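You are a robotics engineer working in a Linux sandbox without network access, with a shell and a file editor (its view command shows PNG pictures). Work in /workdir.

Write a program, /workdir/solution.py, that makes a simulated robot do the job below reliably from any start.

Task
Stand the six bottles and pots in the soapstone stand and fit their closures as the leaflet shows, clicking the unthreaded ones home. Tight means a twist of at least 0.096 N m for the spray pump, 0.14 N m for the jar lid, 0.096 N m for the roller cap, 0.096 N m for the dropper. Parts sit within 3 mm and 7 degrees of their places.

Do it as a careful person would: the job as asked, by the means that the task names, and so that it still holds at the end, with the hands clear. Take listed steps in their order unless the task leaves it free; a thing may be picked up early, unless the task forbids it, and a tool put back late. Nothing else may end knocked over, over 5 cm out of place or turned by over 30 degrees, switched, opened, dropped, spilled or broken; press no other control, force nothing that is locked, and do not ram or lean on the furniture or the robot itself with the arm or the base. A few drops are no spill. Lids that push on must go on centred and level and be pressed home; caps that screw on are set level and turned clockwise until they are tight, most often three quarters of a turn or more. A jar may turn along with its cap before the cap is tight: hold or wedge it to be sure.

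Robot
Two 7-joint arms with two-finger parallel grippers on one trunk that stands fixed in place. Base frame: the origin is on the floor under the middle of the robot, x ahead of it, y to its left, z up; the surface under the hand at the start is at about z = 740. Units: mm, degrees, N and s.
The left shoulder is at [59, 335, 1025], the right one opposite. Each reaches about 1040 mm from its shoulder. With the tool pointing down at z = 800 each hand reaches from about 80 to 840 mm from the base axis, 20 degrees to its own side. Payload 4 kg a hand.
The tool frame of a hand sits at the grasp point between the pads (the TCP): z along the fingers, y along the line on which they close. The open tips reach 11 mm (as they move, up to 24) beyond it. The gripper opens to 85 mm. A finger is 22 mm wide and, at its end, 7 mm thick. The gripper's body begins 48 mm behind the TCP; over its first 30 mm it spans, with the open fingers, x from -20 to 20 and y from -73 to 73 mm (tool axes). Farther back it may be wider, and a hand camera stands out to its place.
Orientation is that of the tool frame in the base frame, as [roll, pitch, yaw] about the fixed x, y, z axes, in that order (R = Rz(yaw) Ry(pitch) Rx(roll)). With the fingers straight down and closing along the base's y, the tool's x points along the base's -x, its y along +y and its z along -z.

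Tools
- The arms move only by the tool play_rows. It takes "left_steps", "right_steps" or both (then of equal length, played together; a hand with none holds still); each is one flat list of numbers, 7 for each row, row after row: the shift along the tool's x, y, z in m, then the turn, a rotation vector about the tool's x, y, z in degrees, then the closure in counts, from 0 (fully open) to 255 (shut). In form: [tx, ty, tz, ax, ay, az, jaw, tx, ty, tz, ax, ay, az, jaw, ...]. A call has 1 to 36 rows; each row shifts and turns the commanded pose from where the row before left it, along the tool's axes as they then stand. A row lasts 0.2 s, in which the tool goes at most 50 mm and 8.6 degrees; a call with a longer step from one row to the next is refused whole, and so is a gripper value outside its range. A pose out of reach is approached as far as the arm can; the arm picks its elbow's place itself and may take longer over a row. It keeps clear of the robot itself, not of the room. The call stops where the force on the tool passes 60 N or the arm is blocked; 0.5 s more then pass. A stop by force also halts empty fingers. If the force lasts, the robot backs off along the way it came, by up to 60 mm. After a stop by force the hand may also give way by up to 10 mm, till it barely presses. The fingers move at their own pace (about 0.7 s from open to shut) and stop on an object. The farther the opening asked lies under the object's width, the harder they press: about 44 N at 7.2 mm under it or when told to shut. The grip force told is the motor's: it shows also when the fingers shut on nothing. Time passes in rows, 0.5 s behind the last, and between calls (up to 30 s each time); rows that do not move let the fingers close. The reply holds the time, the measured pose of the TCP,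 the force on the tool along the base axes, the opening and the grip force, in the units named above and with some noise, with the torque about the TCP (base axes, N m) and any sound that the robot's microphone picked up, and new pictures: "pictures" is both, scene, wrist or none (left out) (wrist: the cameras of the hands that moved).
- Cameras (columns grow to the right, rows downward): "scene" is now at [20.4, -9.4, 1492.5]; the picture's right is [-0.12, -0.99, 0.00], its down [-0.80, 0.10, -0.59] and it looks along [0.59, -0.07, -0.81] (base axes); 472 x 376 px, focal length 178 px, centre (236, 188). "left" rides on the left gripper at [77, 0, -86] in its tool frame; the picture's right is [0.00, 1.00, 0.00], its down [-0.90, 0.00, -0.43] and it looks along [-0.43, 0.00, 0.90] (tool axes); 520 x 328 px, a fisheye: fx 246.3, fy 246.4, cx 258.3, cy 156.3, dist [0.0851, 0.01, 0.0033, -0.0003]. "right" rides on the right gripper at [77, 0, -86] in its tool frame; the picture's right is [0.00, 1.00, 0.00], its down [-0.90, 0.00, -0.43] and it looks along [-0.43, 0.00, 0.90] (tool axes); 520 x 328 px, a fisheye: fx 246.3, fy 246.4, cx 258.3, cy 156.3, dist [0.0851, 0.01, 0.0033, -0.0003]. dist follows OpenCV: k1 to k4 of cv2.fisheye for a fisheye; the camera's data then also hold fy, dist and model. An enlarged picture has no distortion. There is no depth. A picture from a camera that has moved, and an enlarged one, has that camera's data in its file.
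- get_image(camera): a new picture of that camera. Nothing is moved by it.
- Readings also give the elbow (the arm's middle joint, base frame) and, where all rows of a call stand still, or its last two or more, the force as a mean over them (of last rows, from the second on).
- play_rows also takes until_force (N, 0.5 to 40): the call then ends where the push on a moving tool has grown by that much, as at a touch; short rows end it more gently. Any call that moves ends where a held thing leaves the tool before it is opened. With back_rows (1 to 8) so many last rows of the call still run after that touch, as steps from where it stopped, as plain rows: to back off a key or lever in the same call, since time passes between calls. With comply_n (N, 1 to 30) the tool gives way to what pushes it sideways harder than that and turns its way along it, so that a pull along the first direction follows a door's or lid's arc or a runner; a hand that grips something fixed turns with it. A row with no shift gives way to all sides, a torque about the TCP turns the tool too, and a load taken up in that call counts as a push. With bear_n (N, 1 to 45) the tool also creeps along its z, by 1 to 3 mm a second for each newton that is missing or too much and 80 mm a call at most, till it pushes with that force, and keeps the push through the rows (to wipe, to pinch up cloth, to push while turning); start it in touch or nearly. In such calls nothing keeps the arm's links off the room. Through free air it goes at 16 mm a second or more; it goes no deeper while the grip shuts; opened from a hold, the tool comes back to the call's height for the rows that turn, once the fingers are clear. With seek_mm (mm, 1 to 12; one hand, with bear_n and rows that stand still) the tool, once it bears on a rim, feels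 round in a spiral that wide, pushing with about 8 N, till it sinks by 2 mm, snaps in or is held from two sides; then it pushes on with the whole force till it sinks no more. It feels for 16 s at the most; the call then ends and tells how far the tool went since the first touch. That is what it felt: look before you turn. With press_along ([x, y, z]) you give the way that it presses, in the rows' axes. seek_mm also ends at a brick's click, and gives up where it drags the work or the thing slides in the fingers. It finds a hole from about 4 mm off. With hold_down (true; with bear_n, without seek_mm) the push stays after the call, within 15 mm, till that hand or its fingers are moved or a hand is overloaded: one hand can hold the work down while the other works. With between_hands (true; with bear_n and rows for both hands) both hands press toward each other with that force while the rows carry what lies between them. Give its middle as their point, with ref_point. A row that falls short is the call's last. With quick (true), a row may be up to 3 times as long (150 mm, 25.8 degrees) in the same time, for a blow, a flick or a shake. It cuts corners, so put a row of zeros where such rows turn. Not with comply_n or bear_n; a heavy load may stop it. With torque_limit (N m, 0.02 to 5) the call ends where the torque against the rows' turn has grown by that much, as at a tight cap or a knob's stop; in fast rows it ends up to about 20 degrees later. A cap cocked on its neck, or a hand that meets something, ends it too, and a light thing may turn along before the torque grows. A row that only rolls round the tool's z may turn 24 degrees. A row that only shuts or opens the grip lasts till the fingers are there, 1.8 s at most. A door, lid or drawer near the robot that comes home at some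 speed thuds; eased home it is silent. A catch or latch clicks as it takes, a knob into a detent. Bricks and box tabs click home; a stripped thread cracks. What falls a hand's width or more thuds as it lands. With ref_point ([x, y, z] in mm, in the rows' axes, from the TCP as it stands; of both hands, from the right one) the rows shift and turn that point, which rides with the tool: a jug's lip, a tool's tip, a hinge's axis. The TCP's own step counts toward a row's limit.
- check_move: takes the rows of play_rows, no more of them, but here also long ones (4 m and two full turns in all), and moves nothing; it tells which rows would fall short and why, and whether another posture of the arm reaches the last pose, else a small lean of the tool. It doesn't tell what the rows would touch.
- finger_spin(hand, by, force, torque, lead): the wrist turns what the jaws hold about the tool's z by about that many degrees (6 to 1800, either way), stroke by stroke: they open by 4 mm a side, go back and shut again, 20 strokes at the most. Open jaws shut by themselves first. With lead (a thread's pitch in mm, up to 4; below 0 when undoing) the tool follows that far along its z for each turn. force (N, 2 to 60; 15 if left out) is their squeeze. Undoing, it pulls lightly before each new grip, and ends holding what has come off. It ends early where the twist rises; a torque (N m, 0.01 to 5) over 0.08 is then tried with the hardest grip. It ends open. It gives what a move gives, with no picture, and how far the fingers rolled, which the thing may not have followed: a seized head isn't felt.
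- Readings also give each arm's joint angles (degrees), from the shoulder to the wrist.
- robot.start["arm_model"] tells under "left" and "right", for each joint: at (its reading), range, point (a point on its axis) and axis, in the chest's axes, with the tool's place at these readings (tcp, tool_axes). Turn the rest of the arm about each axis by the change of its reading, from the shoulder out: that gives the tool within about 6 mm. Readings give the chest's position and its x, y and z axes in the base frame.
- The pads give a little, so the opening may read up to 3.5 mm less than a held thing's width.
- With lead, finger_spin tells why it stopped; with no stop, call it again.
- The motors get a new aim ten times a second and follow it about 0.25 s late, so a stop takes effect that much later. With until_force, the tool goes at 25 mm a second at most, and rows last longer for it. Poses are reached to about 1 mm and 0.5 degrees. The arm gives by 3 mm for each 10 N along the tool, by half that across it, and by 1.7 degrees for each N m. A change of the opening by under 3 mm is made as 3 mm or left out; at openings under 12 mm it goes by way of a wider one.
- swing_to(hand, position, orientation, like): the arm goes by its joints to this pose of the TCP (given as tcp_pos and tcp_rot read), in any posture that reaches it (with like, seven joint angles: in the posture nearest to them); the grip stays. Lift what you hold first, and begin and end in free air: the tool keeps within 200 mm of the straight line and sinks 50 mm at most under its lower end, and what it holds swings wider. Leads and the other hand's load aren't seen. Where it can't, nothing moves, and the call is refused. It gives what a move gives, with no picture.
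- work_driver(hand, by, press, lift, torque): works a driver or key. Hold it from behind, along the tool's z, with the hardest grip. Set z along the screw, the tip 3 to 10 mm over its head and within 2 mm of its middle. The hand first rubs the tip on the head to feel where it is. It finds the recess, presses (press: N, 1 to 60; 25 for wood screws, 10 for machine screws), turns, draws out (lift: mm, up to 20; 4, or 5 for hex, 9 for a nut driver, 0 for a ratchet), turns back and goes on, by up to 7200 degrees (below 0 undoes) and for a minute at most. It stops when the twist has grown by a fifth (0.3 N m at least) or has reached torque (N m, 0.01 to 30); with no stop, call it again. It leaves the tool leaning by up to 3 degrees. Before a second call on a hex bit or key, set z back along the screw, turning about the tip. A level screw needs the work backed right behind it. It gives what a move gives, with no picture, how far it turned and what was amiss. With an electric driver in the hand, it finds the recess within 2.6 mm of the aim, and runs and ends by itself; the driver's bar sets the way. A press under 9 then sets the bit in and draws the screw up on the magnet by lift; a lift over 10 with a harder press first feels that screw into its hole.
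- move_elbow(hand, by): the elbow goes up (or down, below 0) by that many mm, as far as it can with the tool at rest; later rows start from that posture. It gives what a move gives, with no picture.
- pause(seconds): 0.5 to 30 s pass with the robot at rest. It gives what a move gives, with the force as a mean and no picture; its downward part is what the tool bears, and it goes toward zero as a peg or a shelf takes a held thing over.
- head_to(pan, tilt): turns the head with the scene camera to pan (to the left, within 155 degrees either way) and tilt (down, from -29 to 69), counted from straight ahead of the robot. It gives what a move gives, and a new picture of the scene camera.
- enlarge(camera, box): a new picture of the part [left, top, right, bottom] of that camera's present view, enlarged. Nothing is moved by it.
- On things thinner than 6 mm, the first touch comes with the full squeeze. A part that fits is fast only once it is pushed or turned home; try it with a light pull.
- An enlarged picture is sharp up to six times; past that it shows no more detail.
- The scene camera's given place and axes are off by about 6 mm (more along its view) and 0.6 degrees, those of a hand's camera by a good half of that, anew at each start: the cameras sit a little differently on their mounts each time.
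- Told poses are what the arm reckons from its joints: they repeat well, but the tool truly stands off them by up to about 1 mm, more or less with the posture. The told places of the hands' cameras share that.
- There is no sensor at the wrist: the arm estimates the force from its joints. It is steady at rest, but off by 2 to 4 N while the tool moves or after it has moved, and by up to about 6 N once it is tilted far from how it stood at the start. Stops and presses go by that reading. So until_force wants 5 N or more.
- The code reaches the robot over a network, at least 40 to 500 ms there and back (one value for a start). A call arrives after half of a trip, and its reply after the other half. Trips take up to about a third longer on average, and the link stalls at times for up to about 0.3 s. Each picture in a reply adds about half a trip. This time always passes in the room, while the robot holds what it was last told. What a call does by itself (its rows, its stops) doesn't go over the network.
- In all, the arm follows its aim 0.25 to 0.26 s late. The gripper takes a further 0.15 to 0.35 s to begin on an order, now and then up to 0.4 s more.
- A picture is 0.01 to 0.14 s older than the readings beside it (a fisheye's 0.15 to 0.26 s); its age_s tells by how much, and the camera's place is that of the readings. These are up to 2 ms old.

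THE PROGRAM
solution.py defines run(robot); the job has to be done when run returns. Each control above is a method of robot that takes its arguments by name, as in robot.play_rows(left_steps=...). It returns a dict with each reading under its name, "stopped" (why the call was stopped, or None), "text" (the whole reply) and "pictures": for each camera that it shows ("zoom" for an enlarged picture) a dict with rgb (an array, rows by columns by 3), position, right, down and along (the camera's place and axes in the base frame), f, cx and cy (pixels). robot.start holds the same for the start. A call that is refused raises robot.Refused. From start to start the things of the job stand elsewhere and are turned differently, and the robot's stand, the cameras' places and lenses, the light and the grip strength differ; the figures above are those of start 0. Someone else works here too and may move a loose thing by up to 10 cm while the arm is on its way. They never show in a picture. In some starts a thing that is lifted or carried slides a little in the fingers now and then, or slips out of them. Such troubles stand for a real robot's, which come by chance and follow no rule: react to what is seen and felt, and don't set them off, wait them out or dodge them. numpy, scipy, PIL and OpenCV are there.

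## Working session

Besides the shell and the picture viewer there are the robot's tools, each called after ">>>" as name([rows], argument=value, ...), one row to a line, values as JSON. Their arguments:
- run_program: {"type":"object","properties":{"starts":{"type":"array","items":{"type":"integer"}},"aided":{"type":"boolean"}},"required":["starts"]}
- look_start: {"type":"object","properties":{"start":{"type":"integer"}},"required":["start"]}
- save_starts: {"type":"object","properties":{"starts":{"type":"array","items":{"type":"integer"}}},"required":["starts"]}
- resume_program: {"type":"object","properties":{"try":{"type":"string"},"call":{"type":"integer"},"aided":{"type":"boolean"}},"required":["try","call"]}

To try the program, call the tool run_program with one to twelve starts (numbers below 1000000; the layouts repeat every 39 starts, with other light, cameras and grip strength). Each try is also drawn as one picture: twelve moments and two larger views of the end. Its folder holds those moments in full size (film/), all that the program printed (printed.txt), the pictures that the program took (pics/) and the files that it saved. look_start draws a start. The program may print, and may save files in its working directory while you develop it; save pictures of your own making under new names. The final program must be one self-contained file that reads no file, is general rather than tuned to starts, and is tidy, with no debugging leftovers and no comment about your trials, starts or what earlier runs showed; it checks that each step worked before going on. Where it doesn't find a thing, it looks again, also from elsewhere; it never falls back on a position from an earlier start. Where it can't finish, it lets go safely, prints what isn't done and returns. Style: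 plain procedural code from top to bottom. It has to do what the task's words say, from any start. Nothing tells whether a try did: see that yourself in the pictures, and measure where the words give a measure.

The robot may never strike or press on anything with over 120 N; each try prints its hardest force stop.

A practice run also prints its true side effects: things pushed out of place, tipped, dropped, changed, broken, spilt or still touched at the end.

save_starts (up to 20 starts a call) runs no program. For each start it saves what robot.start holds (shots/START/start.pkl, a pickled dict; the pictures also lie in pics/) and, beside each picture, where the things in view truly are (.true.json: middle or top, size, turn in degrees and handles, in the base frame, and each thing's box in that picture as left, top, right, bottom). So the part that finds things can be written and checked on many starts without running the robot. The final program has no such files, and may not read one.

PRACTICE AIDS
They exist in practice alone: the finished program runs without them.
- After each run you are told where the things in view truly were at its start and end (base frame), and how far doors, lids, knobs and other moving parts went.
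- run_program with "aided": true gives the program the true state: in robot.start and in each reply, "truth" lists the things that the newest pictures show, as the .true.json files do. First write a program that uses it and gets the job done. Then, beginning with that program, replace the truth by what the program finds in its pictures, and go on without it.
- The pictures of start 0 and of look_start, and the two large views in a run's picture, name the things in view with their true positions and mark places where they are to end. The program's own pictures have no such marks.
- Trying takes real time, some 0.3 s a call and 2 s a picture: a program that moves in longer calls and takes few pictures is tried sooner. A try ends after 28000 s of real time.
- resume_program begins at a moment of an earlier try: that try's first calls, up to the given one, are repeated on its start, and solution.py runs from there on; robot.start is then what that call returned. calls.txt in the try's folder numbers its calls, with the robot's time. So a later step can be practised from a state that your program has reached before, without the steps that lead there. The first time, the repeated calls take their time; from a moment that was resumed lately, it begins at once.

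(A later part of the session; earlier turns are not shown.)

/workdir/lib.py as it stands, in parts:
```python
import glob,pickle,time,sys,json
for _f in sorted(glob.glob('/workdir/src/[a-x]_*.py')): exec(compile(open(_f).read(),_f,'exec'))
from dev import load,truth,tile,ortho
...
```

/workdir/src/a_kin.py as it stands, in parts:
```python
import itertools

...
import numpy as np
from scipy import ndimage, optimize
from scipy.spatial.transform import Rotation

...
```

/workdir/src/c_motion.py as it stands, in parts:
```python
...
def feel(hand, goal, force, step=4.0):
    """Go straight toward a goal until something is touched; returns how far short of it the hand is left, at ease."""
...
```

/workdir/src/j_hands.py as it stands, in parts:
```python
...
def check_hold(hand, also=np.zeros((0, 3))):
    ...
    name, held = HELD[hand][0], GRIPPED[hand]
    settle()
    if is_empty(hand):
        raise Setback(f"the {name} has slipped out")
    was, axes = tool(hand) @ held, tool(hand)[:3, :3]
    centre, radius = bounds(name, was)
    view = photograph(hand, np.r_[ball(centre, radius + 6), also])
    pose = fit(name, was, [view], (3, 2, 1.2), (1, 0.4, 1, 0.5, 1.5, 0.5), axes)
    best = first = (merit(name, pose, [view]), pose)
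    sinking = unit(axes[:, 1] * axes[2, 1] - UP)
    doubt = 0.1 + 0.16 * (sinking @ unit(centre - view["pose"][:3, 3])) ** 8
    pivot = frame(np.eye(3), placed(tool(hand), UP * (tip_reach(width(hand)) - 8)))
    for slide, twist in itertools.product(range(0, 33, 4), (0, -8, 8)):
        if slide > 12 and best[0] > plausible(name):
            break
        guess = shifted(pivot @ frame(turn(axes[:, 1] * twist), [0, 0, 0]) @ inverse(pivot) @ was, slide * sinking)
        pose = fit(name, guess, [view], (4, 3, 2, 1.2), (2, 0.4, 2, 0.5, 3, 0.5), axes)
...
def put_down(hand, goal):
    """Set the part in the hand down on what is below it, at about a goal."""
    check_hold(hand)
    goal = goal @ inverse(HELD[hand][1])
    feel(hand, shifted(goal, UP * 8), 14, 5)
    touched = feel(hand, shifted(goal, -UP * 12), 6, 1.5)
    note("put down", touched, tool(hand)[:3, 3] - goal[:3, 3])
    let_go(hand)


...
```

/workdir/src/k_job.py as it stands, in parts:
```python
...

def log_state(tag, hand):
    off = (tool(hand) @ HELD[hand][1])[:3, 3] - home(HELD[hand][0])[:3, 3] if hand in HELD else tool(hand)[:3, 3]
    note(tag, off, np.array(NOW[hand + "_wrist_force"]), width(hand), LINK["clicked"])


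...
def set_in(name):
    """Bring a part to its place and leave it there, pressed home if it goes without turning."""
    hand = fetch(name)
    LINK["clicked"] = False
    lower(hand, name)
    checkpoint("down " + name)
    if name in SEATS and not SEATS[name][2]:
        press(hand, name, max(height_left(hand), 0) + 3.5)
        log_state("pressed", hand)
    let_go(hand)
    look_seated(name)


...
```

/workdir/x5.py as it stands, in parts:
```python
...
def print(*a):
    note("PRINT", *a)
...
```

```bash
cd /workdir && cat > mkfinal.py <<'E'
import ast,glob,re,sys
s=''.join(open(f).read() for f in sorted(glob.glob('src/[a-x]_*.py')))
drop=set()
for n in ast.walk(ast.parse(s)):
    if isinstance(n,ast.Expr) and isinstance(n.value,ast.Call) and getattr(n.value.func,'id','') in('note','log_state','checkpoint'):
        drop|=set(range(n.lineno,n.end_lineno+1))
    if isinstance(n,ast.FunctionDef) and n.name=='log_state': drop|=set(range(n.lineno,n.end_lineno+3))
s=''.join(l for k,l in enumerate(s.splitlines(True),1) if k not in drop)
for a,b in (('touched = feel(','feel('),('best = first = ','best = ')):
    assert s.count(a)==1,a; s=s.replace(a,b)
t=ast.parse(s)
names=[n.id for n in ast.walk(t) if isinstance(n,ast.Name) and isinstance(n.ctx,ast.Load)]
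top={n.name for n in t.body if isinstance(n,(ast.FunctionDef,ast.ClassDef))}|{x.id for n in t.body if isinstance(n,ast.Assign) for y in n.targets for x in ast.walk(y) if isinstance(x,ast.Name)}
print('unused top:',[n for n in top if n not in names and n!='run'])
import builtins
for f in [n for n in t.body if isinstance(n,ast.FunctionDef)]:
    st={x.id for x in ast.walk(f) if isinstance(x,ast.Name) and isinstance(x.ctx,ast.Store)}|{x.arg for x in ast.walk(f) if isinstance(x,ast.arg)}|{x.name for x in ast.walk(f) if isinstance(x,(ast.FunctionDef,ast.ExceptHandler)) and x is not f and x.name}
    ld={x.id for x in ast.walk(f) if isinstance(x,ast.Name) and isinstance(x.ctx,ast.Load)}
    un=st-ld-{'_'};ud=ld-st-top-set(dir(builtins))-{'np','cv2','ndimage','optimize','Rotation','itertools'}
    if un or ud: print(f.name,'unused',un,'undefined',ud)
open(sys.argv[1],'w').write(s);print(s.count('\n'),'lines; longest',max(map(len,s.splitlines())))
E
python mkfinal.py /tmp/final.py; sed -n '40,171p' src/a_kin.py; sed -n '110,245p' src/b_shapes.py
```

```text
unused top: []
lift_height unused {'name'} undefined set()
2683 lines; longest 141
    v = np.asarray(v, float)
    return v / np.maximum(np.linalg.norm(v, axis=-1, keepdims=True), 1e-12)


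def turn(vector):
    """Rotation matrix of a rotation vector in degrees."""
    return Rotation.from_rotvec(np.asarray(vector, float), degrees=True).as_matrix()


def frame(rotation, position):
    pose = np.eye(4)
    pose[:3, :3] = rotation
    pose[:3, 3] = position
    return pose


def shifted(pose, shift):
    return frame(pose[:3, :3], pose[:3, 3] + shift)


def placed(pose, points):
    return np.asarray(points, float) @ pose[:3, :3].T + pose[:3, 3]


def inverse(pose):
    return frame(pose[:3, :3].T, -pose[:3, :3].T @ pose[:3, 3])


def angle_between(a, b):
    return float(np.degrees(np.arccos(np.clip(unit(a) @ unit(b), -1, 1))))


def turn_between(a, b):
    return Rotation.from_matrix(a[:3, :3].T @ b[:3, :3]).as_rotvec(degrees=True)


def hand_down(yaw, lean=0.0):
    """Fingers down, camera toward the heading yaw; a positive lean raises the camera's side."""
    return turn([0, 0, yaw]) @ turn([0, -lean, 0]) @ np.diag([1.0, -1.0, -1.0])


def learn_arms(start):
    chest = np.array(start["chest position"], float)
    axes = np.array(start["chest axes"], float)
    for hand in HANDS:
        model = start["arm_model"][hand]
        ARMS[hand] = {"at": np.array(model["at"], float), "range": np.array(model["range"], float),
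                      "point": np.array(model["point"]) @ axes + chest,
                      "axis": unit(np.array(model["axis"]) @ axes),
                      "tcp": np.array(model["tcp"]) @ axes + chest,
                      "tool": (np.array(model["tool_axes"]) @ axes).T, "zeros": np.zeros(7)}


def forward(hand, joints):
    """Joint points, joint axes, TCP and tool axes for a batch of joint readings."""
    arm = ARMS[hand]
    count = len(joints)
    rotation = np.tile(np.eye(3), (count, 1, 1))
    shift = np.zeros((count, 3))
    points, axes = np.zeros((count, 7, 3)), np.zeros((count, 7, 3))
    change = np.radians(joints - arm["at"])
    for i in range(7):
        x, y, z = arm["axis"][i]
        cross = np.array([[0, -z, y], [z, 0, -x], [-y, x, 0]])
        points[:, i] = rotation @ arm["point"][i] + shift
        axes[:, i] = rotation @ arm["axis"][i]
        angle = change[:, i, None, None]
        rotation = rotation @ (np.eye(3) + np.sin(angle) * cross + (1 - np.cos(angle)) * (cross @ cross))
        shift = points[:, i] - rotation @ arm["point"][i]
    return points, axes, rotation @ arm["tcp"] + shift, rotation @ arm["tool"]


def solve_joints(hand, poses, joints, rounds=12, free=np.ones(7)):
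    """Least-change joint angles for a batch of tool poses, and what each misses by."""
    joints = np.array(joints, float)
    for _ in range(rounds):
        points, axes, tcp, tool = forward(hand, joints)
        twist = Rotation.from_matrix(poses[:, :3, :3] @ tool.transpose(0, 2, 1)).as_rotvec()
        error = np.concatenate([(poses[:, :3, 3] - tcp) / 300, twist], axis=1)
        miss = 300 * np.linalg.norm(error, axis=1)
        if miss.max() < 0.2:
            break
        jacobian = np.concatenate([np.cross(axes, tcp[:, None] - points) / 300, axes], axis=2) * free[:, None]
        gram = jacobian.transpose(0, 2, 1) @ jacobian + 1e-3 * np.eye(6)
        step = (jacobian @ np.linalg.solve(gram, error[..., None]))[..., 0]
        joints += np.degrees(step / np.maximum(1, np.abs(step).max(axis=1, keepdims=True) / 0.6))
        joints[:, 3] = np.maximum(joints[:, 3], 3)
    return joints, miss


def postures(hand, poses, swivel):
    """Elbow-up joint angles for a batch of tool poses, once for each way that the wrist can bend."""
    arm = ARMS[hand]
    upper, lower, end = np.linalg.norm(np.diff([*arm["point"][[1, 3, 5]], arm["tcp"]], axis=0), axis=1)
    wrist = poses[:, :3, 3] - poses[:, :3, 2] * end
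    out = wrist - arm["point"][1]
    span = np.linalg.norm(out, axis=1)
    bend = np.arccos(np.clip((span ** 2 - upper ** 2 - lower ** 2) / (2 * upper * lower), -0.9, 0.99))
    ahead, aside = (lower * np.sin(bend) * part(np.radians(swivel)) for part in (np.cos, np.sin))
    along = upper + lower * np.cos(bend)
    joints = np.zeros((len(poses), 7))
    joints[:, 1] = np.arccos(np.clip(out[:, 2] / np.hypot(along, ahead), -1, 1)) - np.arctan2(ahead, along)
    outward = along * np.sin(joints[:, 1]) + ahead * np.cos(joints[:, 1])
    joints[:, 0] = np.arctan2(out[:, 1], out[:, 0]) + np.arctan2(aside, outward)
    joints[:, 2], joints[:, 3] = np.radians(swivel), bend
    joints = np.degrees(joints)
    joints[:, [0, 2]] *= np.sign(arm["axis"][0, 2])
    axes, _, tool = forward(hand, joints)[1:]
    basis = np.stack([np.cross(axes[:, 5], axes[:, 4]), axes[:, 5], axes[:, 4]], axis=2)
    rest = basis.transpose(0, 2, 1) @ poses[:, :3, :3] @ tool.transpose(0, 2, 1) @ basis
    joints[:, 4:] = np.degrees([np.arctan2(rest[:, 1, 2], rest[:, 0, 2]), np.arccos(np.clip(rest[:, 2, 2], -1, 1)),
                                np.arctan2(rest[:, 2, 1], -rest[:, 2, 0])]).T
    joints, miss = solve_joints(hand, poses, joints, 5, np.array([1.0, 1, 0, 1, 1, 1, 1]))
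    both = np.array([joints, joints * [1, 1, 1, 1, 1, -1, 1] + [0, 0, 0, 0, 180, 0, 180]])
    both = (both + 180) % 360 - 180
    return both, np.where(miss < 1, joint_room(hand, both), -1)


def joint_room(hand, joints):
    """Degrees left to the nearest joint limit."""
    low, high = ARMS[hand]["range"].T
    return np.minimum(joints - low, high - joints).min(axis=-1)


def tool_poses(hand, joints):
    tcp, tool = forward(hand, joints)[2:]
    poses = np.tile(np.eye(4), (len(joints), 1, 1))
    poses[:, :3, :3], poses[:, :3, 3] = tool, tcp
    return poses


def trued(hand, joints):
    spread = middle ** 2 - ((start * start).sum(axis=2) - radius ** 2) / speed
    chord = np.sqrt(np.maximum(spread, 0))
    near, far = np.maximum(np.maximum(near, middle - chord), 0), np.minimum(np.minimum(far, middle + chord), 1)
    return ((spread > 0) & (far > near)).any(axis=0)


def part_prisms(name, pose):
    if name == "stand":
        return [prism(pose, *STAND["half"], -STAND["high"], 0)]
    stack = []
    rings = PARTS[name]["rings"]
    for below, above in zip(rings[:-1], rings[1:]):
        _, half, corner = max(below, above, key=lambda ring: ring[1])
        if above[0] - below[0] < 0.1:
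            continue
        if stack and abs(stack[-1][2] - half) < 1.7:
            stack[-1][1:] = [above[0], *max(stack[-1][2:], [half, corner])]
        else:
            stack.append([below[0], above[0], half, corner])
    return [prism(pose, half, half, low, high, corner) for low, high, half, corner in stack]


def ring_points(rings):
    """Points round each ring, the outward directions there and the length that each point stands for."""
    rings = np.array(rings, float)
    flat, corner = (rings[:, 1] - rings[:, 2])[:, None, None], rings[:, 2, None, None]
    square = flat.max() > 0
    bends = np.radians(np.linspace(0, 90, 6) if square else np.arange(0, 90, 7.5))
    outward, offsets = np.c_[np.cos(bends), np.sin(bends)], np.ones((len(bends), 2))
    if square:
        outward = np.r_[outward, np.tile([0, 1], (6, 1))]
        offsets = np.r_[offsets, np.c_[np.linspace(1, -1, 8)[1:-1], np.ones(6)]]
    quarters = [turn([0, 0, 90 * k])[:2, :2].T for k in range(4)]
    outward, offsets = (np.concatenate([rows @ quarter for quarter in quarters]) for rows in (outward, offsets))
    level = np.broadcast_to(rings[:, 0, None, None], (len(rings), len(outward), 1))
    points = np.concatenate([flat * offsets + corner * outward, level], axis=2)
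    lengths = np.linalg.norm(np.roll(points, 1, axis=1) - np.roll(points, -1, axis=1), axis=2) / 2
    return points, np.c_[outward, np.zeros(len(outward))], lengths


def prepare_shape(shape):
    """Add to a shape the surface points and normals that drawing and fitting it need."""
    rings = np.array(shape["rings"], float)
    points, outward, lengths = ring_points(rings)
    rise = np.diff(points, axis=0)
    sides = unit(outward * rise[..., 2:] - UP * (rise * outward).sum(axis=2, keepdims=True))
    cap = np.broadcast_to(UP, (1,) + outward.shape)
    shape.update(rings=rings, points=points, outward=outward, lengths=lengths, height=rings[-1, 0],
                 normals=np.concatenate([-cap, sides, cap]), radius=rings[:, 1].max(),
                 square=bool((rings[:, 1] > rings[:, 2]).any()))
    fine = np.arange(0.25, shape["height"], 0.5)
    shape["middle"] = UP * np.average(fine, weights=np.interp(fine, rings[:, 0], rings[:, 1]) ** 2)
    below, above = shape["normals"][:-1], shape["normals"][1:]
    shape["folds"] = np.degrees(np.arctan2(above[..., 2], (above * outward).sum(axis=2))
                                - np.arctan2(below[..., 2], (below * outward).sum(axis=2)))
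    hull = cv2.convexHull(np.r_[rings[:, [1, 0]], rings[:, [1, 0]] * [-1, 1]].astype(np.float32))[:, 0]
    shape["rests"] = [float(np.degrees(np.arctan2(run[1], run[0]))) for at, run in zip(hull, np.roll(hull, -1, axis=0) - hull)
                      if run[1] >= 0 and run @ run > 30 and 0.15 < (shape["middle"][1:] - at) @ run / (run @ run) < 0.9]
    shape["extent"] = np.linalg.norm(points - shape["middle"], axis=2).max()
    levels = np.linspace(0.03, 0.97, 14) * shape["height"]
    slices = np.stack([levels] + [np.interp(levels, rings[:, 0], rings[:, k]) for k in (1, 2)], axis=1)
    shape["skin"] = np.concatenate([points[:, ::4], ring_points(slices)[0][:, ::4]]).reshape(-1, 3)
    shape["core"] = np.array([prism(np.eye(4), half - 0.3, half - 0.3, a[0] + 0.2, b[0] - 0.2, corner - 0.3)
                              for a, b in zip(rings[:-1], rings[1:]) if b[0] - a[0] > 0.5
                              for half, corner in [min(a[1:], b[1:], key=lambda ring: ring[0])]])


def tip_reach(opening):
    """How far the fingertips stand out beyond the TCP at an opening."""
    return np.sqrt(57.5 ** 2 - (opening / 2 - 5.7) ** 2) - 33


def box_points(pose, half_x, half_y, low, high):
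    steps = np.linspace(-1, 1, 6)
    grid = np.stack(np.meshgrid(steps, steps, steps), axis=-1).reshape(-1, 3)
    shell = grid[np.abs(grid).max(axis=1) == 1]
    return placed(pose, shell * [half_x, half_y, (high - low) / 2] + [0, 0, (low + high) / 2])


def link_box(start, end, half_x, half_y):
    """A finger link between two points (y, z) of the tool frame."""
    run = np.subtract(end, start)
    rotation = turn([np.degrees(np.arctan2(-run[0], run[1])), 0, 0])
    return frame(rotation, [0, *start]), half_x, half_y, -half_y, np.linalg.norm(run) + half_y


def gripper_boxes(opening):
    """The hand in its tool frame as boxes; the first four are the fingers' ends."""
    tip, gap = tip_reach(opening), opening / 2
    swing = np.radians(43) * (1 - opening / 85.3)
    knuckle = np.array([30.6 + 31.8 * np.cos(swing - 0.13), -83.5 + 31.8 * np.sin(swing - 0.13)])
    boxes = []
    for half_x, near, far, low, high in ((11, 0, 7.3, -38, 0), (7, 7, 14, -38, -4), (12, 1, 20, -52, -37)):
        boxes += [(frame(np.eye(3), [0, side * (gap + (near + far) / 2), tip]), half_x, (far - near) / 2, low, high)
                  for side in (1, -1)]
    for side in (np.array([1, 1]), np.array([-1, 1])):
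        boxes.append(link_box(knuckle * side, [gap + 25.5, tip - 51] * side, 15, 7))
        boxes.append(link_box([13.2, -77.5] * side, [gap + 7.5, tip - 44.5] * side, 19.5, 6.5))
        boxes.append((frame(np.eye(3), [0, 22 * side[0], 0]), 16, 22, -98, -47))
    for yaw in (0, 45, 90, 135):
        boxes.append((frame(turn([0, 0, yaw]), [0, 0, 0]), 37, 15, -150, -97))
    boxes.append((frame(np.eye(3), [-44, 0, 0]), 12, 17, -122, -78))
    boxes.append((frame(turn([0, -25.4, 0]), [81, 0, -99]), 14, 14, -14, 14))
    boxes.append((frame(np.eye(3), [52, 0, 0]), 18, 6, -128, -100))
    boxes += [(frame(np.eye(3), [57, y, 0]), 23, 24, -164, -136) for y in (-23, 23)]
    return boxes


def nearest(poses, clusters, prisms, far=30.0):
    """Least distance, up to far, between prisms and each cluster of points carried by each pose."""
    gaps = np.full((len(poses), len(clusters)), far)
    centres = clusters.mean(axis=1)
    radii = np.linalg.norm(clusters - centres[:, None], axis=2).max(axis=1)
    reach = (np.linalg.norm(centres, axis=1) + radii).max()
    prisms = prisms[prism_distance(poses[:, :3, 3], prisms).min(axis=1) < reach + far]
    if len(prisms):
        middles = (centres @ poses[:, :3, :3].transpose(0, 2, 1) + poses[:, None, :3, 3]).reshape(-1, 3)
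        rough = prism_distance(middles, prisms).reshape(len(prisms), len(poses), -1) - radii
        which, pose, cluster = np.nonzero(rough < far)
        for at in range(0, len(which), 2000):
            w, p, c = which[at:at + 2000], pose[at:at + 2000], cluster[at:at + 2000]
            points = clusters[c] @ poses[p, :3, :3].transpose(0, 2, 1) + poses[p, None, :3, 3]
            np.minimum.at(gaps, (p, c), prism_distance(points, prisms[w]).min(axis=1))
    return gaps


def hand_points(opening):
    return np.array([box_points(*box) for box in gripper_boxes(opening)])


def arm_balls(hand, joints):
    """Centres of a chain of balls that fills the arm from the shoulder to the gripper."""
    points = forward(hand, np.asarray(joints, float))[0]
    corners = points[:, [1, 3, 5, 6]]
    return np.concatenate([corners[:, i, None] + np.linspace(0, 1, count)[:, None] *
                           (corners[:, i + 1] - corners[:, i])[:, None] for i, count in enumerate((9, 9, 6))], axis=1)
```

```bash
cd /workdir && cat src/d_camera.py; sed -n 1,60p src/e_room.py; cat src/f_edges.py; sed -n 1,72p src/g_look.py
```

```text
def camera_pose(picture):
    left, _, right = np.linalg.svd(np.stack([picture["right"], picture["down"], picture["along"]], axis=1))
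    return frame(left @ right, picture["position"])


def learn_cameras(start):
    for hand in HANDS:
        picture = start["pictures"][hand]
        CAMERAS[hand] = {"mount": inverse(tool(hand)) @ camera_pose(picture), "fix": np.eye(4),
                         "f": np.array([picture["f"], picture["fy"]]), "dist": np.array(picture["dist"], float),
                         "centre": np.array([picture["cx"], picture["cy"]]), "size": picture["rgb"].shape[1::-1]}


def true_pose(view):
    """Where a hand's camera stood for a view."""
    return trued(view["hand"], view["joints"]) @ view["told"] @ CAMERAS[view["hand"]]["fix"]


def make_view(picture, hand=None):
    view = {"rgb": picture["rgb"], "f": picture["f"], "centre": np.array([picture["cx"], picture["cy"]]),
            "told": camera_pose(picture), "pose": camera_pose(picture), "hand": hand}
    if hand:
        view.update(joints=angles(hand), tool=tool(hand), opening=width(hand), held=HELD.get(hand))
        view["pose"] = true_pose(view)
    return view


def project(view, points):
    local = (points - view["pose"][:3, 3]) @ view["pose"][:3, :3]
    return view["centre"] + view["f"] * local[..., :2] / np.maximum(local[..., 2:], 1)


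def inside(view, pixels, border=2):
    return ((pixels > border) & (pixels < np.array(view["rgb"].shape[1::-1]) - border)).all(axis=-1)


def sample(image, pixels, border=cv2.BORDER_REPLICATE):
    """The image's values at an array of pixel places."""
    flat = (pixels.reshape(-1, 2) - 0.5).astype(np.float32)
    grid = np.concatenate([flat, np.zeros((1024 - len(flat) % 1024, 2), np.float32)]).reshape(-1, 1024, 2)
    values = cv2.remap(image, grid, None, cv2.INTER_LINEAR, borderMode=border)
    return values.reshape((-1,) + image.shape[2:])[:len(flat)].reshape(pixels.shape[:-1] + image.shape[2:])


def snap(hand, box):
    return make_view(call("enlarge", camera=hand, box=[int(round(x)) for x in box])["pictures"]["zoom"], hand)


def lens_pixels(hand, points):
    """Where the hand's camera shows points that are given in the tool frame."""
    camera = CAMERAS[hand]
    local = placed(inverse(camera["mount"] @ camera["fix"]), points)
    angle = np.arctan2(np.linalg.norm(local[..., :2], axis=-1), local[..., 2])
    bent = angle * np.polyval([*camera["dist"][::-1], 1], angle ** 2)
    return camera["centre"] + camera["f"] * unit(local[..., :2]) * bent[..., None]


def photograph(hand, points):
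    """An enlarged picture of the hand's camera that just takes in some points."""
    camera = CAMERAS[hand]
    pixels = lens_pixels(hand, placed(inverse(tool(hand)), points))
    half = np.clip(np.ptp(pixels, axis=0).max() / 2, 36, 150)
    middle = np.clip((pixels.min(axis=0) + pixels.max(axis=0)) / 2, half + 1, np.array(camera["size"]) - half - 1)
    return snap(hand, [*(middle - half), *(middle + half)])


def settle():
    call("pause", seconds=0.5)


def ball(centre, radius):
    return centre + radius * np.r_[np.eye(3), -np.eye(3)]


def viewpoint(hand, target, distance, yaw, lean):
    """The tool pose at which the camera faces a target from some distance."""
    camera = frame(hand_down(yaw, lean), [0, 0, 0]) @ CAMERAS[hand]["mount"]
    return frame(hand_down(yaw, lean), target - distance * camera[:3, 2] - camera[:3, 3])


def colours(view):
    """Brightness and two colour differences, a little smoothed, in sixteenths."""
    if "colours" not in view:
        mix = np.array([[0.3, 0.4, 0.3], [0.9, -0.9, 0], [0.45, 0.45, -0.9]], np.float32)
        view["colours"] = cv2.GaussianBlur(view["rgb"].astype(np.float32) @ (16 * mix.T), (0, 0), 0.8).astype(np.int16)
        RECENT.append(view)
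        if len(RECENT) > 10:
            del RECENT.pop(0)["colours"]
    return view["colours"]


def tint(rgb):
    """Log ratios red to green and blue to green."""
    logs = np.log(np.asarray(rgb, np.float32) + 6)
    return logs[..., [0, 2]] - logs[..., 1:2]


def table_picture(views, height, step):
    """The plane at a height as the views show it, and the place (x, y) of each of its cells."""
    places = np.stack(np.meshgrid(np.arange(100, 1250, step), np.arange(-1100, 1100, step), indexing="ij"), axis=-1)
    picture = np.zeros(places.shape[:2] + (3,), np.uint8)
    for view in views:
        pixels = project(view, np.dstack([places, np.full(places.shape[:2], height)]))
        picture[inside(view, pixels)] = sample(view["rgb"], pixels[inside(view, pixels)])
    return picture, places


def blobs(mask, least):
    count, labels, stats, _ = cv2.connectedComponentsWithStats(mask.astype(np.uint8))
    order = sorted(range(1, count), key=lambda k: -stats[k, cv2.CC_STAT_AREA])
    return [labels == k for k in order if stats[k, cv2.CC_STAT_AREA] >= least]


def block(low, high):
    middle, half = np.add(low, high) / 2, np.subtract(high, low) / 2
    return prism(frame(np.eye(3), middle), half[0], half[1], -half[2], half[2])


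def note_leaflet(foot, margin):
    """Note the leaflet's holder: a leaning card on a flat foot, and whatever may prop up its middle."""
    ROOM["leaflet"] = foot
    face, half = foot @ frame(turn([0, LEAFLET["lean"], 0]), [0, 0, 0]), LEAFLET["half"] + margin
    for name, pose, depth, wide, high in (("leaflet", face, 8, half, LEAFLET["high"]), ("leaflet's foot", foot, 100, half, 4),
                                          ("leaflet's prop", face, 60, half - 80, LEAFLET["high"])):
        ROOM["fixtures"][name] = prism(pose @ frame(np.eye(3), [depth, 0, 0]), depth + margin, wide, -30, high)


def note_board(key, pose):
    ROOM["boards"][key] = pose
    ROOM["fixtures"][key] = prism(pose, *BOARD["half"], -BOARD["high"], 0)


def find_room(views):
    """Find the table's top between the walls, the leaflet and the boards."""
    step, top = 4, ROOM["top"]
    picture, places = table_picture(views, top, step)
    shade = tint(cv2.GaussianBlur(picture, (0, 0), 0.8))
    x, y = places[..., 0], places[..., 1]
    wood_tint = np.median(shade[(np.abs(x - 350) < 70) & (np.abs(y) < 250)], axis=0)
    wood = np.linalg.norm((shade - wood_tint) / [0.17, 0.32], axis=2) < 1
    wood = blobs(ndimage.binary_opening(wood, np.ones((2, 2))), 0)[0]
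    front, back = x[wood.sum(axis=1) > 25, 0][[0, -1]]
    right, left = y[0, wood.sum(axis=0) > 25][[0, -1]]
    ROOM.update(low=np.array([front, right]), high=np.array([back, left]))
    fixtures = ROOM["fixtures"]
    fixtures["table"] = block([front, right - 500, top - 100], [back + 500, left + 500, top])
    fixtures["unseen things"] = block([front, right, top - 100], [back, left, top + 110])
    fixtures["back wall"] = block([back - 10, -2000, 0], [back + 500, 2000, 2500])
    fixtures["left wall"] = block([-500, left - 10, 0], [2000, left + 500, 2500])
    fixtures["window sill"] = block([back - 75, -2000, top + 320], [back + 500, 2000, top + 420])
    depth = np.where(wood, x, 0).max(axis=0)
    cut = (depth < back - 110) & (y[0] > right + 40) & (y[0] < left - 40)
    if cut.sum() < 25:
        raise Setback("the leaflet is not in view")
    foot = np.percentile(depth[cut], 55)


def square_edges(middle, half_x, half_y, count, sign):
    spread = np.linspace(-0.85, 0.85, count)[:, None]
    sides = np.array([[1, 0, 0], [0, 1, 0], [-1, 0, 0], [0, -1, 0]])
    points = [(side + spread * np.cross(UP, side)) * [half_x, half_y, 0] + [*middle, 0] for side in sides]
    return np.concatenate(points), np.repeat(sides * sign, count, axis=0)


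def flat_outline(name):
    """The top edges of the stand with its empty pockets or of a board, or the leaflet's lower edges."""
    if name == "leaflet":
        side = np.linspace(4, 60, 20)[:, None] * (turn([0, LEAFLET["lean"], 0]) @ UP)
        foot = np.linspace(-0.95, 0.95, 80)[:, None] * [0, LEAFLET["half"], 0]
        points = np.r_[foot, side + [0, LEAFLET["half"], 0], side - [0, LEAFLET["half"], 0]]
        outward = np.repeat([[-1, 0, 0], [0, 1, 0], [0, -1, 0]], [80, 20, 20], axis=0)
        return {"points": points, "outward": outward, "tangents": np.repeat(unit([foot[0], side[0]]), [80, 40], axis=0),
                "weights": np.full(len(points), 3.0), "outer": np.ones(len(points), bool)}
    if name == "board":
        squares = [square_edges((0, 0), *np.subtract(BOARD["half"], BOARD["rim"]), 30, 1)]
    else:
        squares = [square_edges((0, 0), *STAND["half"], 20, 1)]
        squares += [square_edges(place, *[PARTS[part]["radius"] + 0.5] * 2, 8, -1)
                    for part, place in POCKETS.items() if part not in DONE]
    points, outward = (np.concatenate(column) for column in zip(*squares))
    return {"points": points, "outward": outward, "tangents": np.cross(UP, outward),
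            "weights": np.full(len(points), 3.0), "outer": np.ones(len(points), bool)}


def outline(name, eye):
    """The edges of a thing that show from a place in its own frame."""
    if name not in PARTS:
        return flat_outline(name)
    shape = PARTS[name]
    points, normals, folds = shape["points"], shape["normals"], shape["folds"]
    sight = unit(eye - points)
    below, above = (normals[:-1] * sight).sum(axis=2), (normals[1:] * sight).sum(axis=2)
    rim = ((below > 0) != (above > 0)) & (folds > 0)
    flat = np.maximum(np.abs(normals[:-1, :, 2]), np.abs(normals[1:, :, 2])) > 0.99
    crease = (below > 0) & (above > 0) & (np.abs(folds) > np.where(flat, 30, 60))
    around = np.broadcast_to(np.cross(UP, shape["outward"]), points.shape)
    keep = rim | crease
    groups = [(points[keep], (normals[:-1] + normals[1:])[keep], around[keep],
               (shape["lengths"] * np.where(rim, 1, 0.4))[keep], rim[keep])]
    band, column = np.nonzero((above[:-1] > 0) != (np.roll(above[:-1], -1, axis=1) > 0))
    beside = (column + 1) % points.shape[1]
    share = (above[band, column] / (above[band, column] - above[band, beside]))[:, None]
    low, high, out = (rows[at, column] + share * (rows[at, beside] - rows[at, column])
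                      for rows, at in ((points, band), (points, band + 1), (normals, band + 1)))
    length = np.linalg.norm(high - low, axis=1)
    counts = np.ceil(length / 2).astype(int)
    line = np.repeat(np.arange(len(band)), counts)
    along = (np.arange(len(line)) - (np.cumsum(counts) - counts)[line] + 0.5) / counts[line]
    groups.append((low[line] + along[:, None] * (high - low)[line], out[line], unit(high - low)[line],
                   length[line] / counts[line], np.ones(len(line), bool)))
    level, radius = shape.get("mouth", (0, 0))
    if radius and (eye[2] - level) * (1 if level else -1) > 0.25 * np.linalg.norm(eye):
        circle = np.exp(1j * np.linspace(0, 2 * np.pi, 32, endpoint=False))
        out = np.c_[circle.real, circle.imag, np.zeros(32)]
        groups.append((out * radius + UP * level, -out, np.cross(UP, out), np.full(32, radius / 8), np.zeros(32, bool)))
    points, outward, tangents, weights, outer = (np.concatenate(column) for column in zip(*groups))
    sight = eye - points
    across = np.cross(tangents, unit(sight))
    weights = weights * np.linalg.norm(across, axis=1)
    across = unit(across) * np.sign((across * outward).sum(axis=1) + 1e-9)[:, None]
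    backed = outer & blocked(points + 0.6 * across, -sight, shape["core"])
    keep = ~blocked(points, sight, shape["core"])
    return {"points": points[keep], "outward": across[keep], "tangents": tangents[keep],
            "weights": (weights * np.where(backed, 0.4, 1))[keep], "outer": (outer & ~backed)[keep]}


def screens(view, name):
    """What may hide a thing in a view: the fingers and the other things."""
    rows = [row for thing, pose in POSES.items() if thing not in (name, "stand") for row in part_prisms(thing, pose)]
    if view["hand"]:
        rows += [prism(view["tool"] @ box[0], box[1] + 1, box[2] + 1, box[3] - 1, box[4] + 1)
                 for box in gripper_boxes(view["opening"])[:12]]
        if view.get("held") and view["held"][0] != name:
            rows += part_prisms(view["held"][0], view["tool"] @ view["held"][1])
    return np.array(rows).reshape(-1, 16)


def edge_search(view, pixels, normals, reach, polarity):
    """How far along each normal the most likely edge lies, and how strong it is."""
    steps = np.arange(-np.ceil(reach) - 1.5, np.ceil(reach) + 1.6, 0.5)
    sideways = np.array([-2, 0, 2])[:, None, None, None] * (normals[:, None, ::-1] * [1, -1])
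    profile = sample(colours(view), pixels[:, None] + steps[:, None] * normals[:, None] + sideways).mean(axis=0) / 16
    slope = profile[:, :-4] - profile[:, 4:]
    strength = np.linalg.norm(slope, axis=2) if polarity is None else np.maximum(slope @ polarity, 0)
    before, middle, after = strength[:, :-2], strength[:, 1:-1], strength[:, 2:]
    places = steps[3:-3]
    merit = ((middle >= before) & (middle > after)) * middle / (middle + 25) * np.exp(-(places / reach) ** 2)
    at = np.arange(len(pixels)), merit.argmax(axis=1)
    bend = np.minimum(before[at] - 2 * middle[at] + after[at], -1e-6)
    return places[at[1]] + np.clip(0.25 * (before[at] - after[at]) / bend, -0.5, 0.5), middle[at] * (merit[at] > 0)


def match_edges(name, pose, view, reach):
    """Pair the visible edges of a thing with edges in a view, searching reach mm to either side."""
    eye = view["pose"][:3, 3]
    edges = outline(name, placed(inverse(pose), eye))
    points = placed(pose, edges["points"])
    pixels = project(view, points)
    scale = view["f"] / max(np.linalg.norm(points.mean(axis=0) - eye), 1)
    keep = inside(view, pixels, 3)
    if name in PARTS:
        keep &= prism_distance(points, np.array(part_prisms("stand", POSES["stand"])))[0] > -1
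        keep &= ~blocked(points, eye - points, ROOM["fixtures"]["leaflet"][None], -1.5)
    keep[keep] = ~blocked(points[keep], eye - points[keep], screens(view, name))
    seen = edges["weights"][keep].sum() / edges["weights"].sum()
    edges = {key: column[keep] for key, column in edges.items()}
    points, pixels = points[keep], pixels[keep]
    normals = unit(project(view, points + edges["tangents"] @ pose[:3, :3].T) - pixels)[:, ::-1] * [1, -1]
    outward = project(view, points + edges["outward"] @ pose[:3, :3].T) - pixels
    normals *= np.sign((normals * outward).sum(axis=1) + 1e-9)[:, None]
    polarity = {"stand": np.array([1, 0, -0.7]), "board": np.array([0, 0, -1.5]),
                "leaflet": np.array([0.3, -0.7, -1])}.get(name)
    offsets, strength = edge_search(view, pixels, normals, max(reach * scale, 2), polarity)
    return dict(edges, world=points, pixels=pixels, normals=normals, offsets=offsets, strength=strength,
                scale=scale, seen=seen)


def fit(name, pose, views, reaches, loose, axes=np.eye(3)):
    """Refine a pose on the edges in some views; loose is how far (mm, degrees) it may be off along and about axes."""
    prior = pose
    middle = PARTS[name]["middle"] if name in PARTS else np.zeros(3)
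    stiffness = np.kron(np.eye(2), axes) / np.square(loose) @ np.kron(np.eye(2), axes).T
    for reach in reaches:
        centre = placed(pose, middle)
        rows, errors, weights, noise = [np.zeros((0, 6))], [[]], [[]], [[]]
        for view in views:
            match = match_edges(name, pose, view, reach)
            local = placed(inverse(view["pose"]), match["world"])
            lean = (match["normals"] * local[:, :2]).sum(axis=1) / local[:, 2]
            push = np.c_[match["normals"], -lean] @ view["pose"][:3, :3].T
            rows.append(np.c_[push, np.radians(np.cross(match["world"] - centre, push))])
            errors.append(match["offsets"] * local[:, 2] / view["f"])
            blur = np.hypot(0.2, 0.5 / match["scale"])
            weights.append(match["weights"] * np.clip((match["strength"] - 3) / 12, 0, 1) / blur ** 2 / 12)
            noise.append(np.full(len(local), blur))
        rows, errors, weights, noise = (np.concatenate(column) for column in (rows, errors, weights, noise))
        strayed = np.r_[centre - placed(prior, middle), pose[:3, :3] @ turn_between(prior, pose)]
        step = np.zeros(6)
        for share in (0.6, 0.4, 0.25, 0.15):
            trust = weights / (1 + ((errors - rows @ step) / np.maximum(noise, share * reach)) ** 2) ** 2
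            step = np.linalg.solve(rows.T * trust @ rows + stiffness, rows.T * trust @ errors - stiffness @ strayed)
        rotation = turn(step[3:]) @ pose[:3, :3]
        pose = frame(rotation, centre + step[:3] - rotation @ middle)
    return pose


def support(name, pose, views):
    """The share of a thing's visible edges that the views bear out, and how much of it they show."""
    found = total = seen = 0.0
    for view in views:
        match = match_edges(name, pose, view, 1.2)
        near = np.exp(-(match["offsets"] / np.hypot(0.9, 0.6 * match["scale"])) ** 2)
        found += (match["weights"] * near * np.clip((match["strength"] - 4) / 8, 0, 1)).sum()
        total += match["weights"].sum()
        seen += match["seen"]
    return found / max(total, 1), seen


def corners(pose, half):
    return placed(pose, [[x * half[0], y * half[1], 0] for x in (-1, 1) for y in (-1, 1)])


def stand_views(hand):
    """Views of the stand from sides and distances as unlike as the hand can reach."""
    centre = POSES["stand"][:3, 3]
    poses = np.array([viewpoint(hand, centre + turn(UP * yaw) @ [0, aside, 0], distance, yaw, lean)
                      for yaw in range(0, 360, 30) for lean in (-10, 20, 50)
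                      for distance, aside in ((260, 0), (340, 80), (340, -80))])
    prisms = obstacles(hand)
    joints, cost = best_postures(hand, poses, angles(hand), prisms)
    usable = np.nonzero((cost < 3) & (nearest(poses, carried(hand), prisms).min(axis=1) > 16))[0]
    traits = np.c_[poses[:, :3, 0], 1.5 * poses[:, :3, 2], (poses[:, :3, 3] - centre) / 200]
    chosen = list(usable[np.argsort(cost[usable])[:1]])
    while 0 < len(chosen) < min(7, len(usable)):
        novelty = np.linalg.norm(traits[usable, None] - traits[chosen], axis=2).min(axis=1)
        chosen.append(usable[np.argmax(novelty / (3 + cost[usable]))])
    views = []
    for k in sorted(chosen, key=lambda k: joints[k, 6] + joints[k, 4]):
        try:
            travel(hand, poses[k], joints[k])
        except Setback:
            continue
        settle()
        views.append(photograph(hand, corners(POSES["stand"], np.add(STAND["half"], 12))))
    return views


def sight_stand(hand, views):
    """The views that show the stand well, each with its pose before the camera; notes how the camera shows its colour."""
    sightings, shades = [], []
    for view in views:
        if match_edges("stand", POSES["stand"], view, 2)["seen"] < 0.7:
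            continue
        seeds = [(0, 0, 0)] if sightings else itertools.product((0, 180), (0, -18, 18), (0, -18, 18))
        tries = [POSES["stand"] @ frame(turn(UP * spin), [x, y, 0]) for spin, x, y in seeds]
        tries = [fit("stand", pose, [view], (14, 10, 6, 3), (15, 15, 4, 0.5, 0.5, 8)) for pose in tries]
        pose = max(tries, key=lambda guess: support("stand", guess, [view])[0])
        pose = fit("stand", pose, [view], (3, 2, 1.5, 1), (10, 10, 10, 2, 2, 2))
        if support("stand", pose, [view])[0] > 0.6:
            POSES["stand"] = level(pose)
            sightings.append((view, inverse(view["pose"]) @ pose))
            pixels = project(view, placed(pose, [[x, y, 0] for x in (-42, -38, 38, 42) for y in range(-50, 60, 5)]))
            shades.append(sample(view["rgb"], pixels[inside(view, pixels)]))
    if len(sightings) < 4:
        raise Setback(f"the {hand} camera does not see the stand well")
    CAMERAS[hand]["white"] = np.median(tint(np.concatenate(shades)), axis=0)
    return sightings


def calibrate(sightings):
    """Find the cameras' seats on their mounts and the joints' zeros with which all sightings agree on the stand's pose."""
    rough = shifted(POSES["stand"], UP * (ROOM["top"] + STAND["high"] - POSES["stand"][2, 3]))

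    def errors_of(values):
        POSES["stand"] = rough @ frame(turn(UP * values[3]), values[:3])
        errors = [values[2:3] / 0.4]
        for hand, own in zip(HANDS, values[4:].reshape(2, 13)):
            CAMERAS[hand]["fix"], ARMS[hand]["zeros"] = frame(turn(own[3:6]), own[:3]), own[6:].copy()
            errors.append(own / [2.5, 2.5, 5, 0.35, 0.35, 0.35, *[0.05] * 7])
        for view, seen in sightings:
            pose = true_pose(view) @ seen
            errors += [(pose - POSES["stand"])[:3, 3] / [0.2, 0.2, 0.3], turn_between(POSES["stand"], pose) / [0.2, 0.2, 0.07]]
        return np.concatenate(errors)

    errors_of(optimize.least_squares(errors_of, np.zeros(30), loss="soft_l1", f_scale=1.5).x)
    note("calibrated", POSES["stand"], *[ARMS[hand]["zeros"] for hand in HANDS])
```

```bash
cd /workdir && sed -n 62,216p src/i_plan.py
```

```text
def room_costs(poses, sizes, skip, most_lean, play_room, slack=0.0):
    """What it costs for the hand to stand at each pose, open by play_room, and to come and go along its fingers."""
    cost = np.where((lean_of(poses) <= most_lean) & (np.abs(poses[:, 2, 1]) < 0.72), (lean_of(poses) / 40) ** 2, np.inf)
    for snag in SNAGS:
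        alike = np.abs(np.einsum("nij,ij->nj", poses[:, :3, 1:3], snag[:3, 1:3])).min(axis=1) > 0.9
        cost += 8 * (alike & (np.linalg.norm(poses[:, :3, 3] - snag[:3, 3], axis=1) < 20))
    grounds = ["table", "stand", *ROOM["boards"]]
    things = obstacles(skip=[*skip, *grounds, *TOWEL["rounds"]])
    ground = obstacles(skip=[name for name in [*POSES, *ROOM["fixtures"]] if name not in grounds])
    walls = np.array([ROOM["fixtures"][name] for name in ("back wall", "left wall", "trunk")])
    for size in np.unique(sizes):
        wide = size + play_room
        for prisms, opening, back, least, ample, weight in (
                (ground, size, 0, 1.2, 2.5, 0.5), (ground, wide, 0, 1.2, 2.5, 0.5), (things, wide, 0, 1.5, 8, 3),
                (things, size - 1.5, 1.5, 0.6, 2, 0.5), (things, wide, 22, 2, 8, 3), (things, wide, BACK, 4, 12, 3),
                (walls, wide, BACK, 15, 20, 0.5), (towel_rounds(), wide, 0, -25, 5, 1.5)):
            todo = np.nonzero(np.isfinite(cost) & (sizes == size))[0]
            if len(todo):
                gap = nearest(backed(poses[todo], back), hand_points(opening), prisms, ample).min(axis=1)
                cost[todo] += np.where(gap < least - slack, np.inf, weight * (1 - gap / ample) + 2 * (gap < least))
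    return cost


def reach_costs(hand, poses, cost, rise=0.0):
    """The costs with what the arm's posture adds to them, and the postures."""
    joints, cost, prisms = np.zeros((len(poses), 7)), cost.copy(), obstacles(hand)
    todo = np.nonzero(np.isfinite(cost))[0]
    if len(todo):
        keys = np.c_[poses[todo, :3, :3].reshape(-1, 9) * 20, poses[todo, :3, 3] / 25].round()
        _, first, same = np.unique(keys, axis=0, return_index=True, return_inverse=True)
        samples = poses[todo[first]]
        found, price = best_postures(hand, samples, angles(hand), prisms)
        samples[:, 2, 3] += rise
        price = np.maximum(price, best_postures(hand, samples, angles(hand), prisms)[1]) if rise else price
        joints[todo], cost[todo] = found[same.ravel()], cost[todo] + price[same.ravel()]
    return cost, joints


def way_in(hand, pose, near, stops):
    """Joint angles at each of some stops that the arm can pass in straight lines from a pose on, or None."""
    joints, cost = (row[0] for row in best_postures(hand, [pose], near, obstacles(hand)))
    passed = []
    for start, end in zip([pose, *stops], stops):
        path = follow(hand, joints, start, end) if np.isfinite(cost) else None
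        if path is None:
            return None
        joints = path[-1]
        passed.append((end, joints))
    return passed


def checked(name, plan, pick_near, put_near, rise):
    """A plan with its postures, if the arm has a free way to the part and on with it to the goal; else None."""
    hand, pick, put = plan["hand"], plan["start"] @ plan["grip"], plan["goal"] @ plan["grip"]
    picking = way_in(hand, pick, pick_near, [shifted(pick, UP * lift_height(name, plan["start"])), pick, backed(pick, BACK)])
    putting = picking and way_in(hand, put, put_near, [backed(put, BACK), put, shifted(put, rise * UP)])
    if putting and free_way(hand, (tool(hand), angles(hand)), picking[-1], hand_clusters(plan["size"] + plan["play"]), obstacles(hand)) \
            and free_way(hand, picking[0], putting[-1], hand_clusters(plan["size"], (name, inverse(plan["grip"]))), obstacles(hand, [name])):
        return dict(plan, posture=picking[-1][1], over=putting[-1][1])
    return None


def lift_height(name, pose):
    """How far a part has to rise to be off what it rests on and out of whatever it is in."""
    around = [part for part in [*SLEEVES, *DONE] if part in POSES and np.linalg.norm(POSES[part][:2, 3] - pose[:2, 3]) < 8]
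    return max([25] + [POSES[part][2, 3] + PARTS[part]["height"] + 12 - pose[2, 3] for part in around if pose[2, 2] > 0.9])


def plan_move(name, goals, most_lean, rise, hands=HANDS, extra=0.0):
    """The best way to take a part from where it is to one of some poses with one grip, or None."""
    grips, sizes, grip_cost = grip_table(name, roll_of(name, POSES[name]))
    starts = POSES[name][None] if PARTS[name]["square"] else spun(POSES[name], 24)
    ends = [poses[:, None] @ grips for poses in (starts, goals)]
    usable = (lean_of(ends[0]) <= 65).any(axis=0) & (lean_of(ends[1]) <= most_lean).any(axis=0)
    if not usable.any():
        return None
    grips, sizes, grip_cost = grips[usable], sizes[usable], grip_cost[usable]
    picks, puts = (poses[:, usable].reshape(-1, 4, 4) for poses in ends)
    for play_room in (13, 7):
        pick_room = room_costs(picks, np.tile(sizes, len(starts)), [name], 65, play_room)
        possible = np.tile(np.isfinite(pick_room).reshape(len(starts), -1).any(axis=0), len(goals))
        put_room = np.full(len(puts), np.inf)
        put_room[possible] = room_costs(puts[possible], np.tile(sizes, len(goals))[possible], [name], most_lean, 8)
        options = []
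        for hand in hands:
            pick_cost, pick_joints = reach_costs(hand, picks, pick_room)
            if not np.isfinite(pick_cost).any():
                continue
            put_cost, put_joints = reach_costs(hand, puts, put_room + (lean_of(puts) / 40) ** 2, rise)
            pick_cost, put_cost = pick_cost.reshape(len(starts), -1), put_cost.reshape(len(goals), -1) + np.reshape(extra, (-1, 1))
            total = grip_cost + pick_cost.min(axis=0) + put_cost.min(axis=0)
            for k in np.argsort(total)[:12]:
                start, goal = pick_cost[:, k].argmin(), put_cost[:, k].argmin()
                options.append((total[k], hand, k, start, goal, pick_joints[start * len(grips) + k], put_joints[goal * len(grips) + k]))
        for cost, hand, k, start, goal, pick_near, put_near in sorted(options, key=lambda option: option[0]):
            if not np.isfinite(cost):
                break
            plan = checked(name, {"cost": cost, "hand": hand, "grip": grips[k], "size": sizes[k], "play": play_room,
                                  "firm": name in POCKETS and grip_cost[k] > 2, "start": starts[start], "goal": goals[goal]},
                           pick_near, put_near, rise)
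            if plan:
                return plan
    return None


def free_places(name, count):
    """Flat places with much room round them, where a hand works well."""
    grid = np.stack(np.meshgrid(*[np.arange(low + 90, high - 90, 15) for low, high in zip(ROOM["low"], ROOM["high"])]),
                    axis=-1).reshape(-1, 2)
    levels = [floors(place, PARTS[name]["extent"] + 12) for place in grid]
    points = np.array([[*place, level[0]] for place, level in zip(grid, levels) if len(level) == 1])
    gaps = prism_distance(points + 14 * UP, obstacles(skip=[name, "table", *ROOM["boards"]])).min(axis=0)
    for lost in set(LAST) - set(POSES):
        gaps = np.minimum(gaps, np.linalg.norm(points - bounds(lost, LAST[lost])[0], axis=1) - 40)
    worth = (np.minimum(gaps - PARTS[name]["extent"], 60) - 0.05 * np.linalg.norm(points - POSES[name][:3, 3], axis=1)
             - 0.3 * np.maximum(np.abs(points[:, 0] - 500) - 110, 0) - 0.5 * np.maximum(np.abs(points[:, 1] + 30) - 380, 0))
    places = []
    for _ in range(count):
        places.append(points[worth.argmax()])
        worth[np.linalg.norm(points - places[-1], axis=1) < 90] = -np.inf
    return places


def resting_poses(name, place, tilt):
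    """The poses in which a part rests at a place with its axis at a tilt."""
    turns = [(0, tilt, spin) for spin in range(0, 360, 15)] if tilt % 180 == 0 else \
        [(heading, tilt, spin) for heading in range(0, 360, 30) for spin in range(roll_of(name, POSES[name]), 360, 90)]
    shape = PARTS[name]
    return np.array([frame(rotation, place - (rotation @ shape["middle"]) * [1, 1, 0] - UP * (shape["skin"] @ rotation[2]).min())
                     for rotation in Rotation.from_euler("ZYZ", turns, degrees=True).as_matrix()])


def raising_costs(poses):
    """For each pose of a lying part, how awkward it is for either hand to come at it aslant from its top end."""
    headings = np.degrees(np.arctan2(poses[:, 1, 2], poses[:, 0, 2]))
    slants = np.array([frame(hand_down(heading, 45), pose[:3, 3]) for heading, pose in zip(headings, poses)])
    slants = np.r_[slants, slants @ frame(turn(UP * 180), [0, 0, 0])]
    costs = [best_postures(hand, slants, angles(hand), obstacles(hand))[1] for hand in HANDS]
    return 2 * np.reshape(costs, (4, -1)).min(axis=0)


def parkings(name, lying):
    """Moves that leave a part in the open, upright or lying; a squat one may be let go aslant, to tip by itself."""
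    shape = PARTS[name]
    tilt = min(shape["rests"], key=lambda rest: abs(rest - 90)) if lying else 0
    squat = 0.35 < shape["radius"] / shape["height"] < 0.7 and not shape["square"] and name not in SLEEVED
    if (abs(tilt - 90) > 15 if lying else name in SLEEVED) or not grip_ease(name, POSES[name], (), 65, 7):
        return
    for slant, place in itertools.product((0, 20) if squat else (0,), free_places(name, 6)):
        goals, rests = resting_poses(name, place, tilt + slant), resting_poses(name, place, tilt)
        plan = plan_move(name, goals, 60, 25, extra=raising_costs(goals) if lying else 0)
        if plan:
            yield dict(plan, rest=max(rests, key=lambda pose: np.sum(pose[:3, :3] * plan["goal"][:3, :3])))
```

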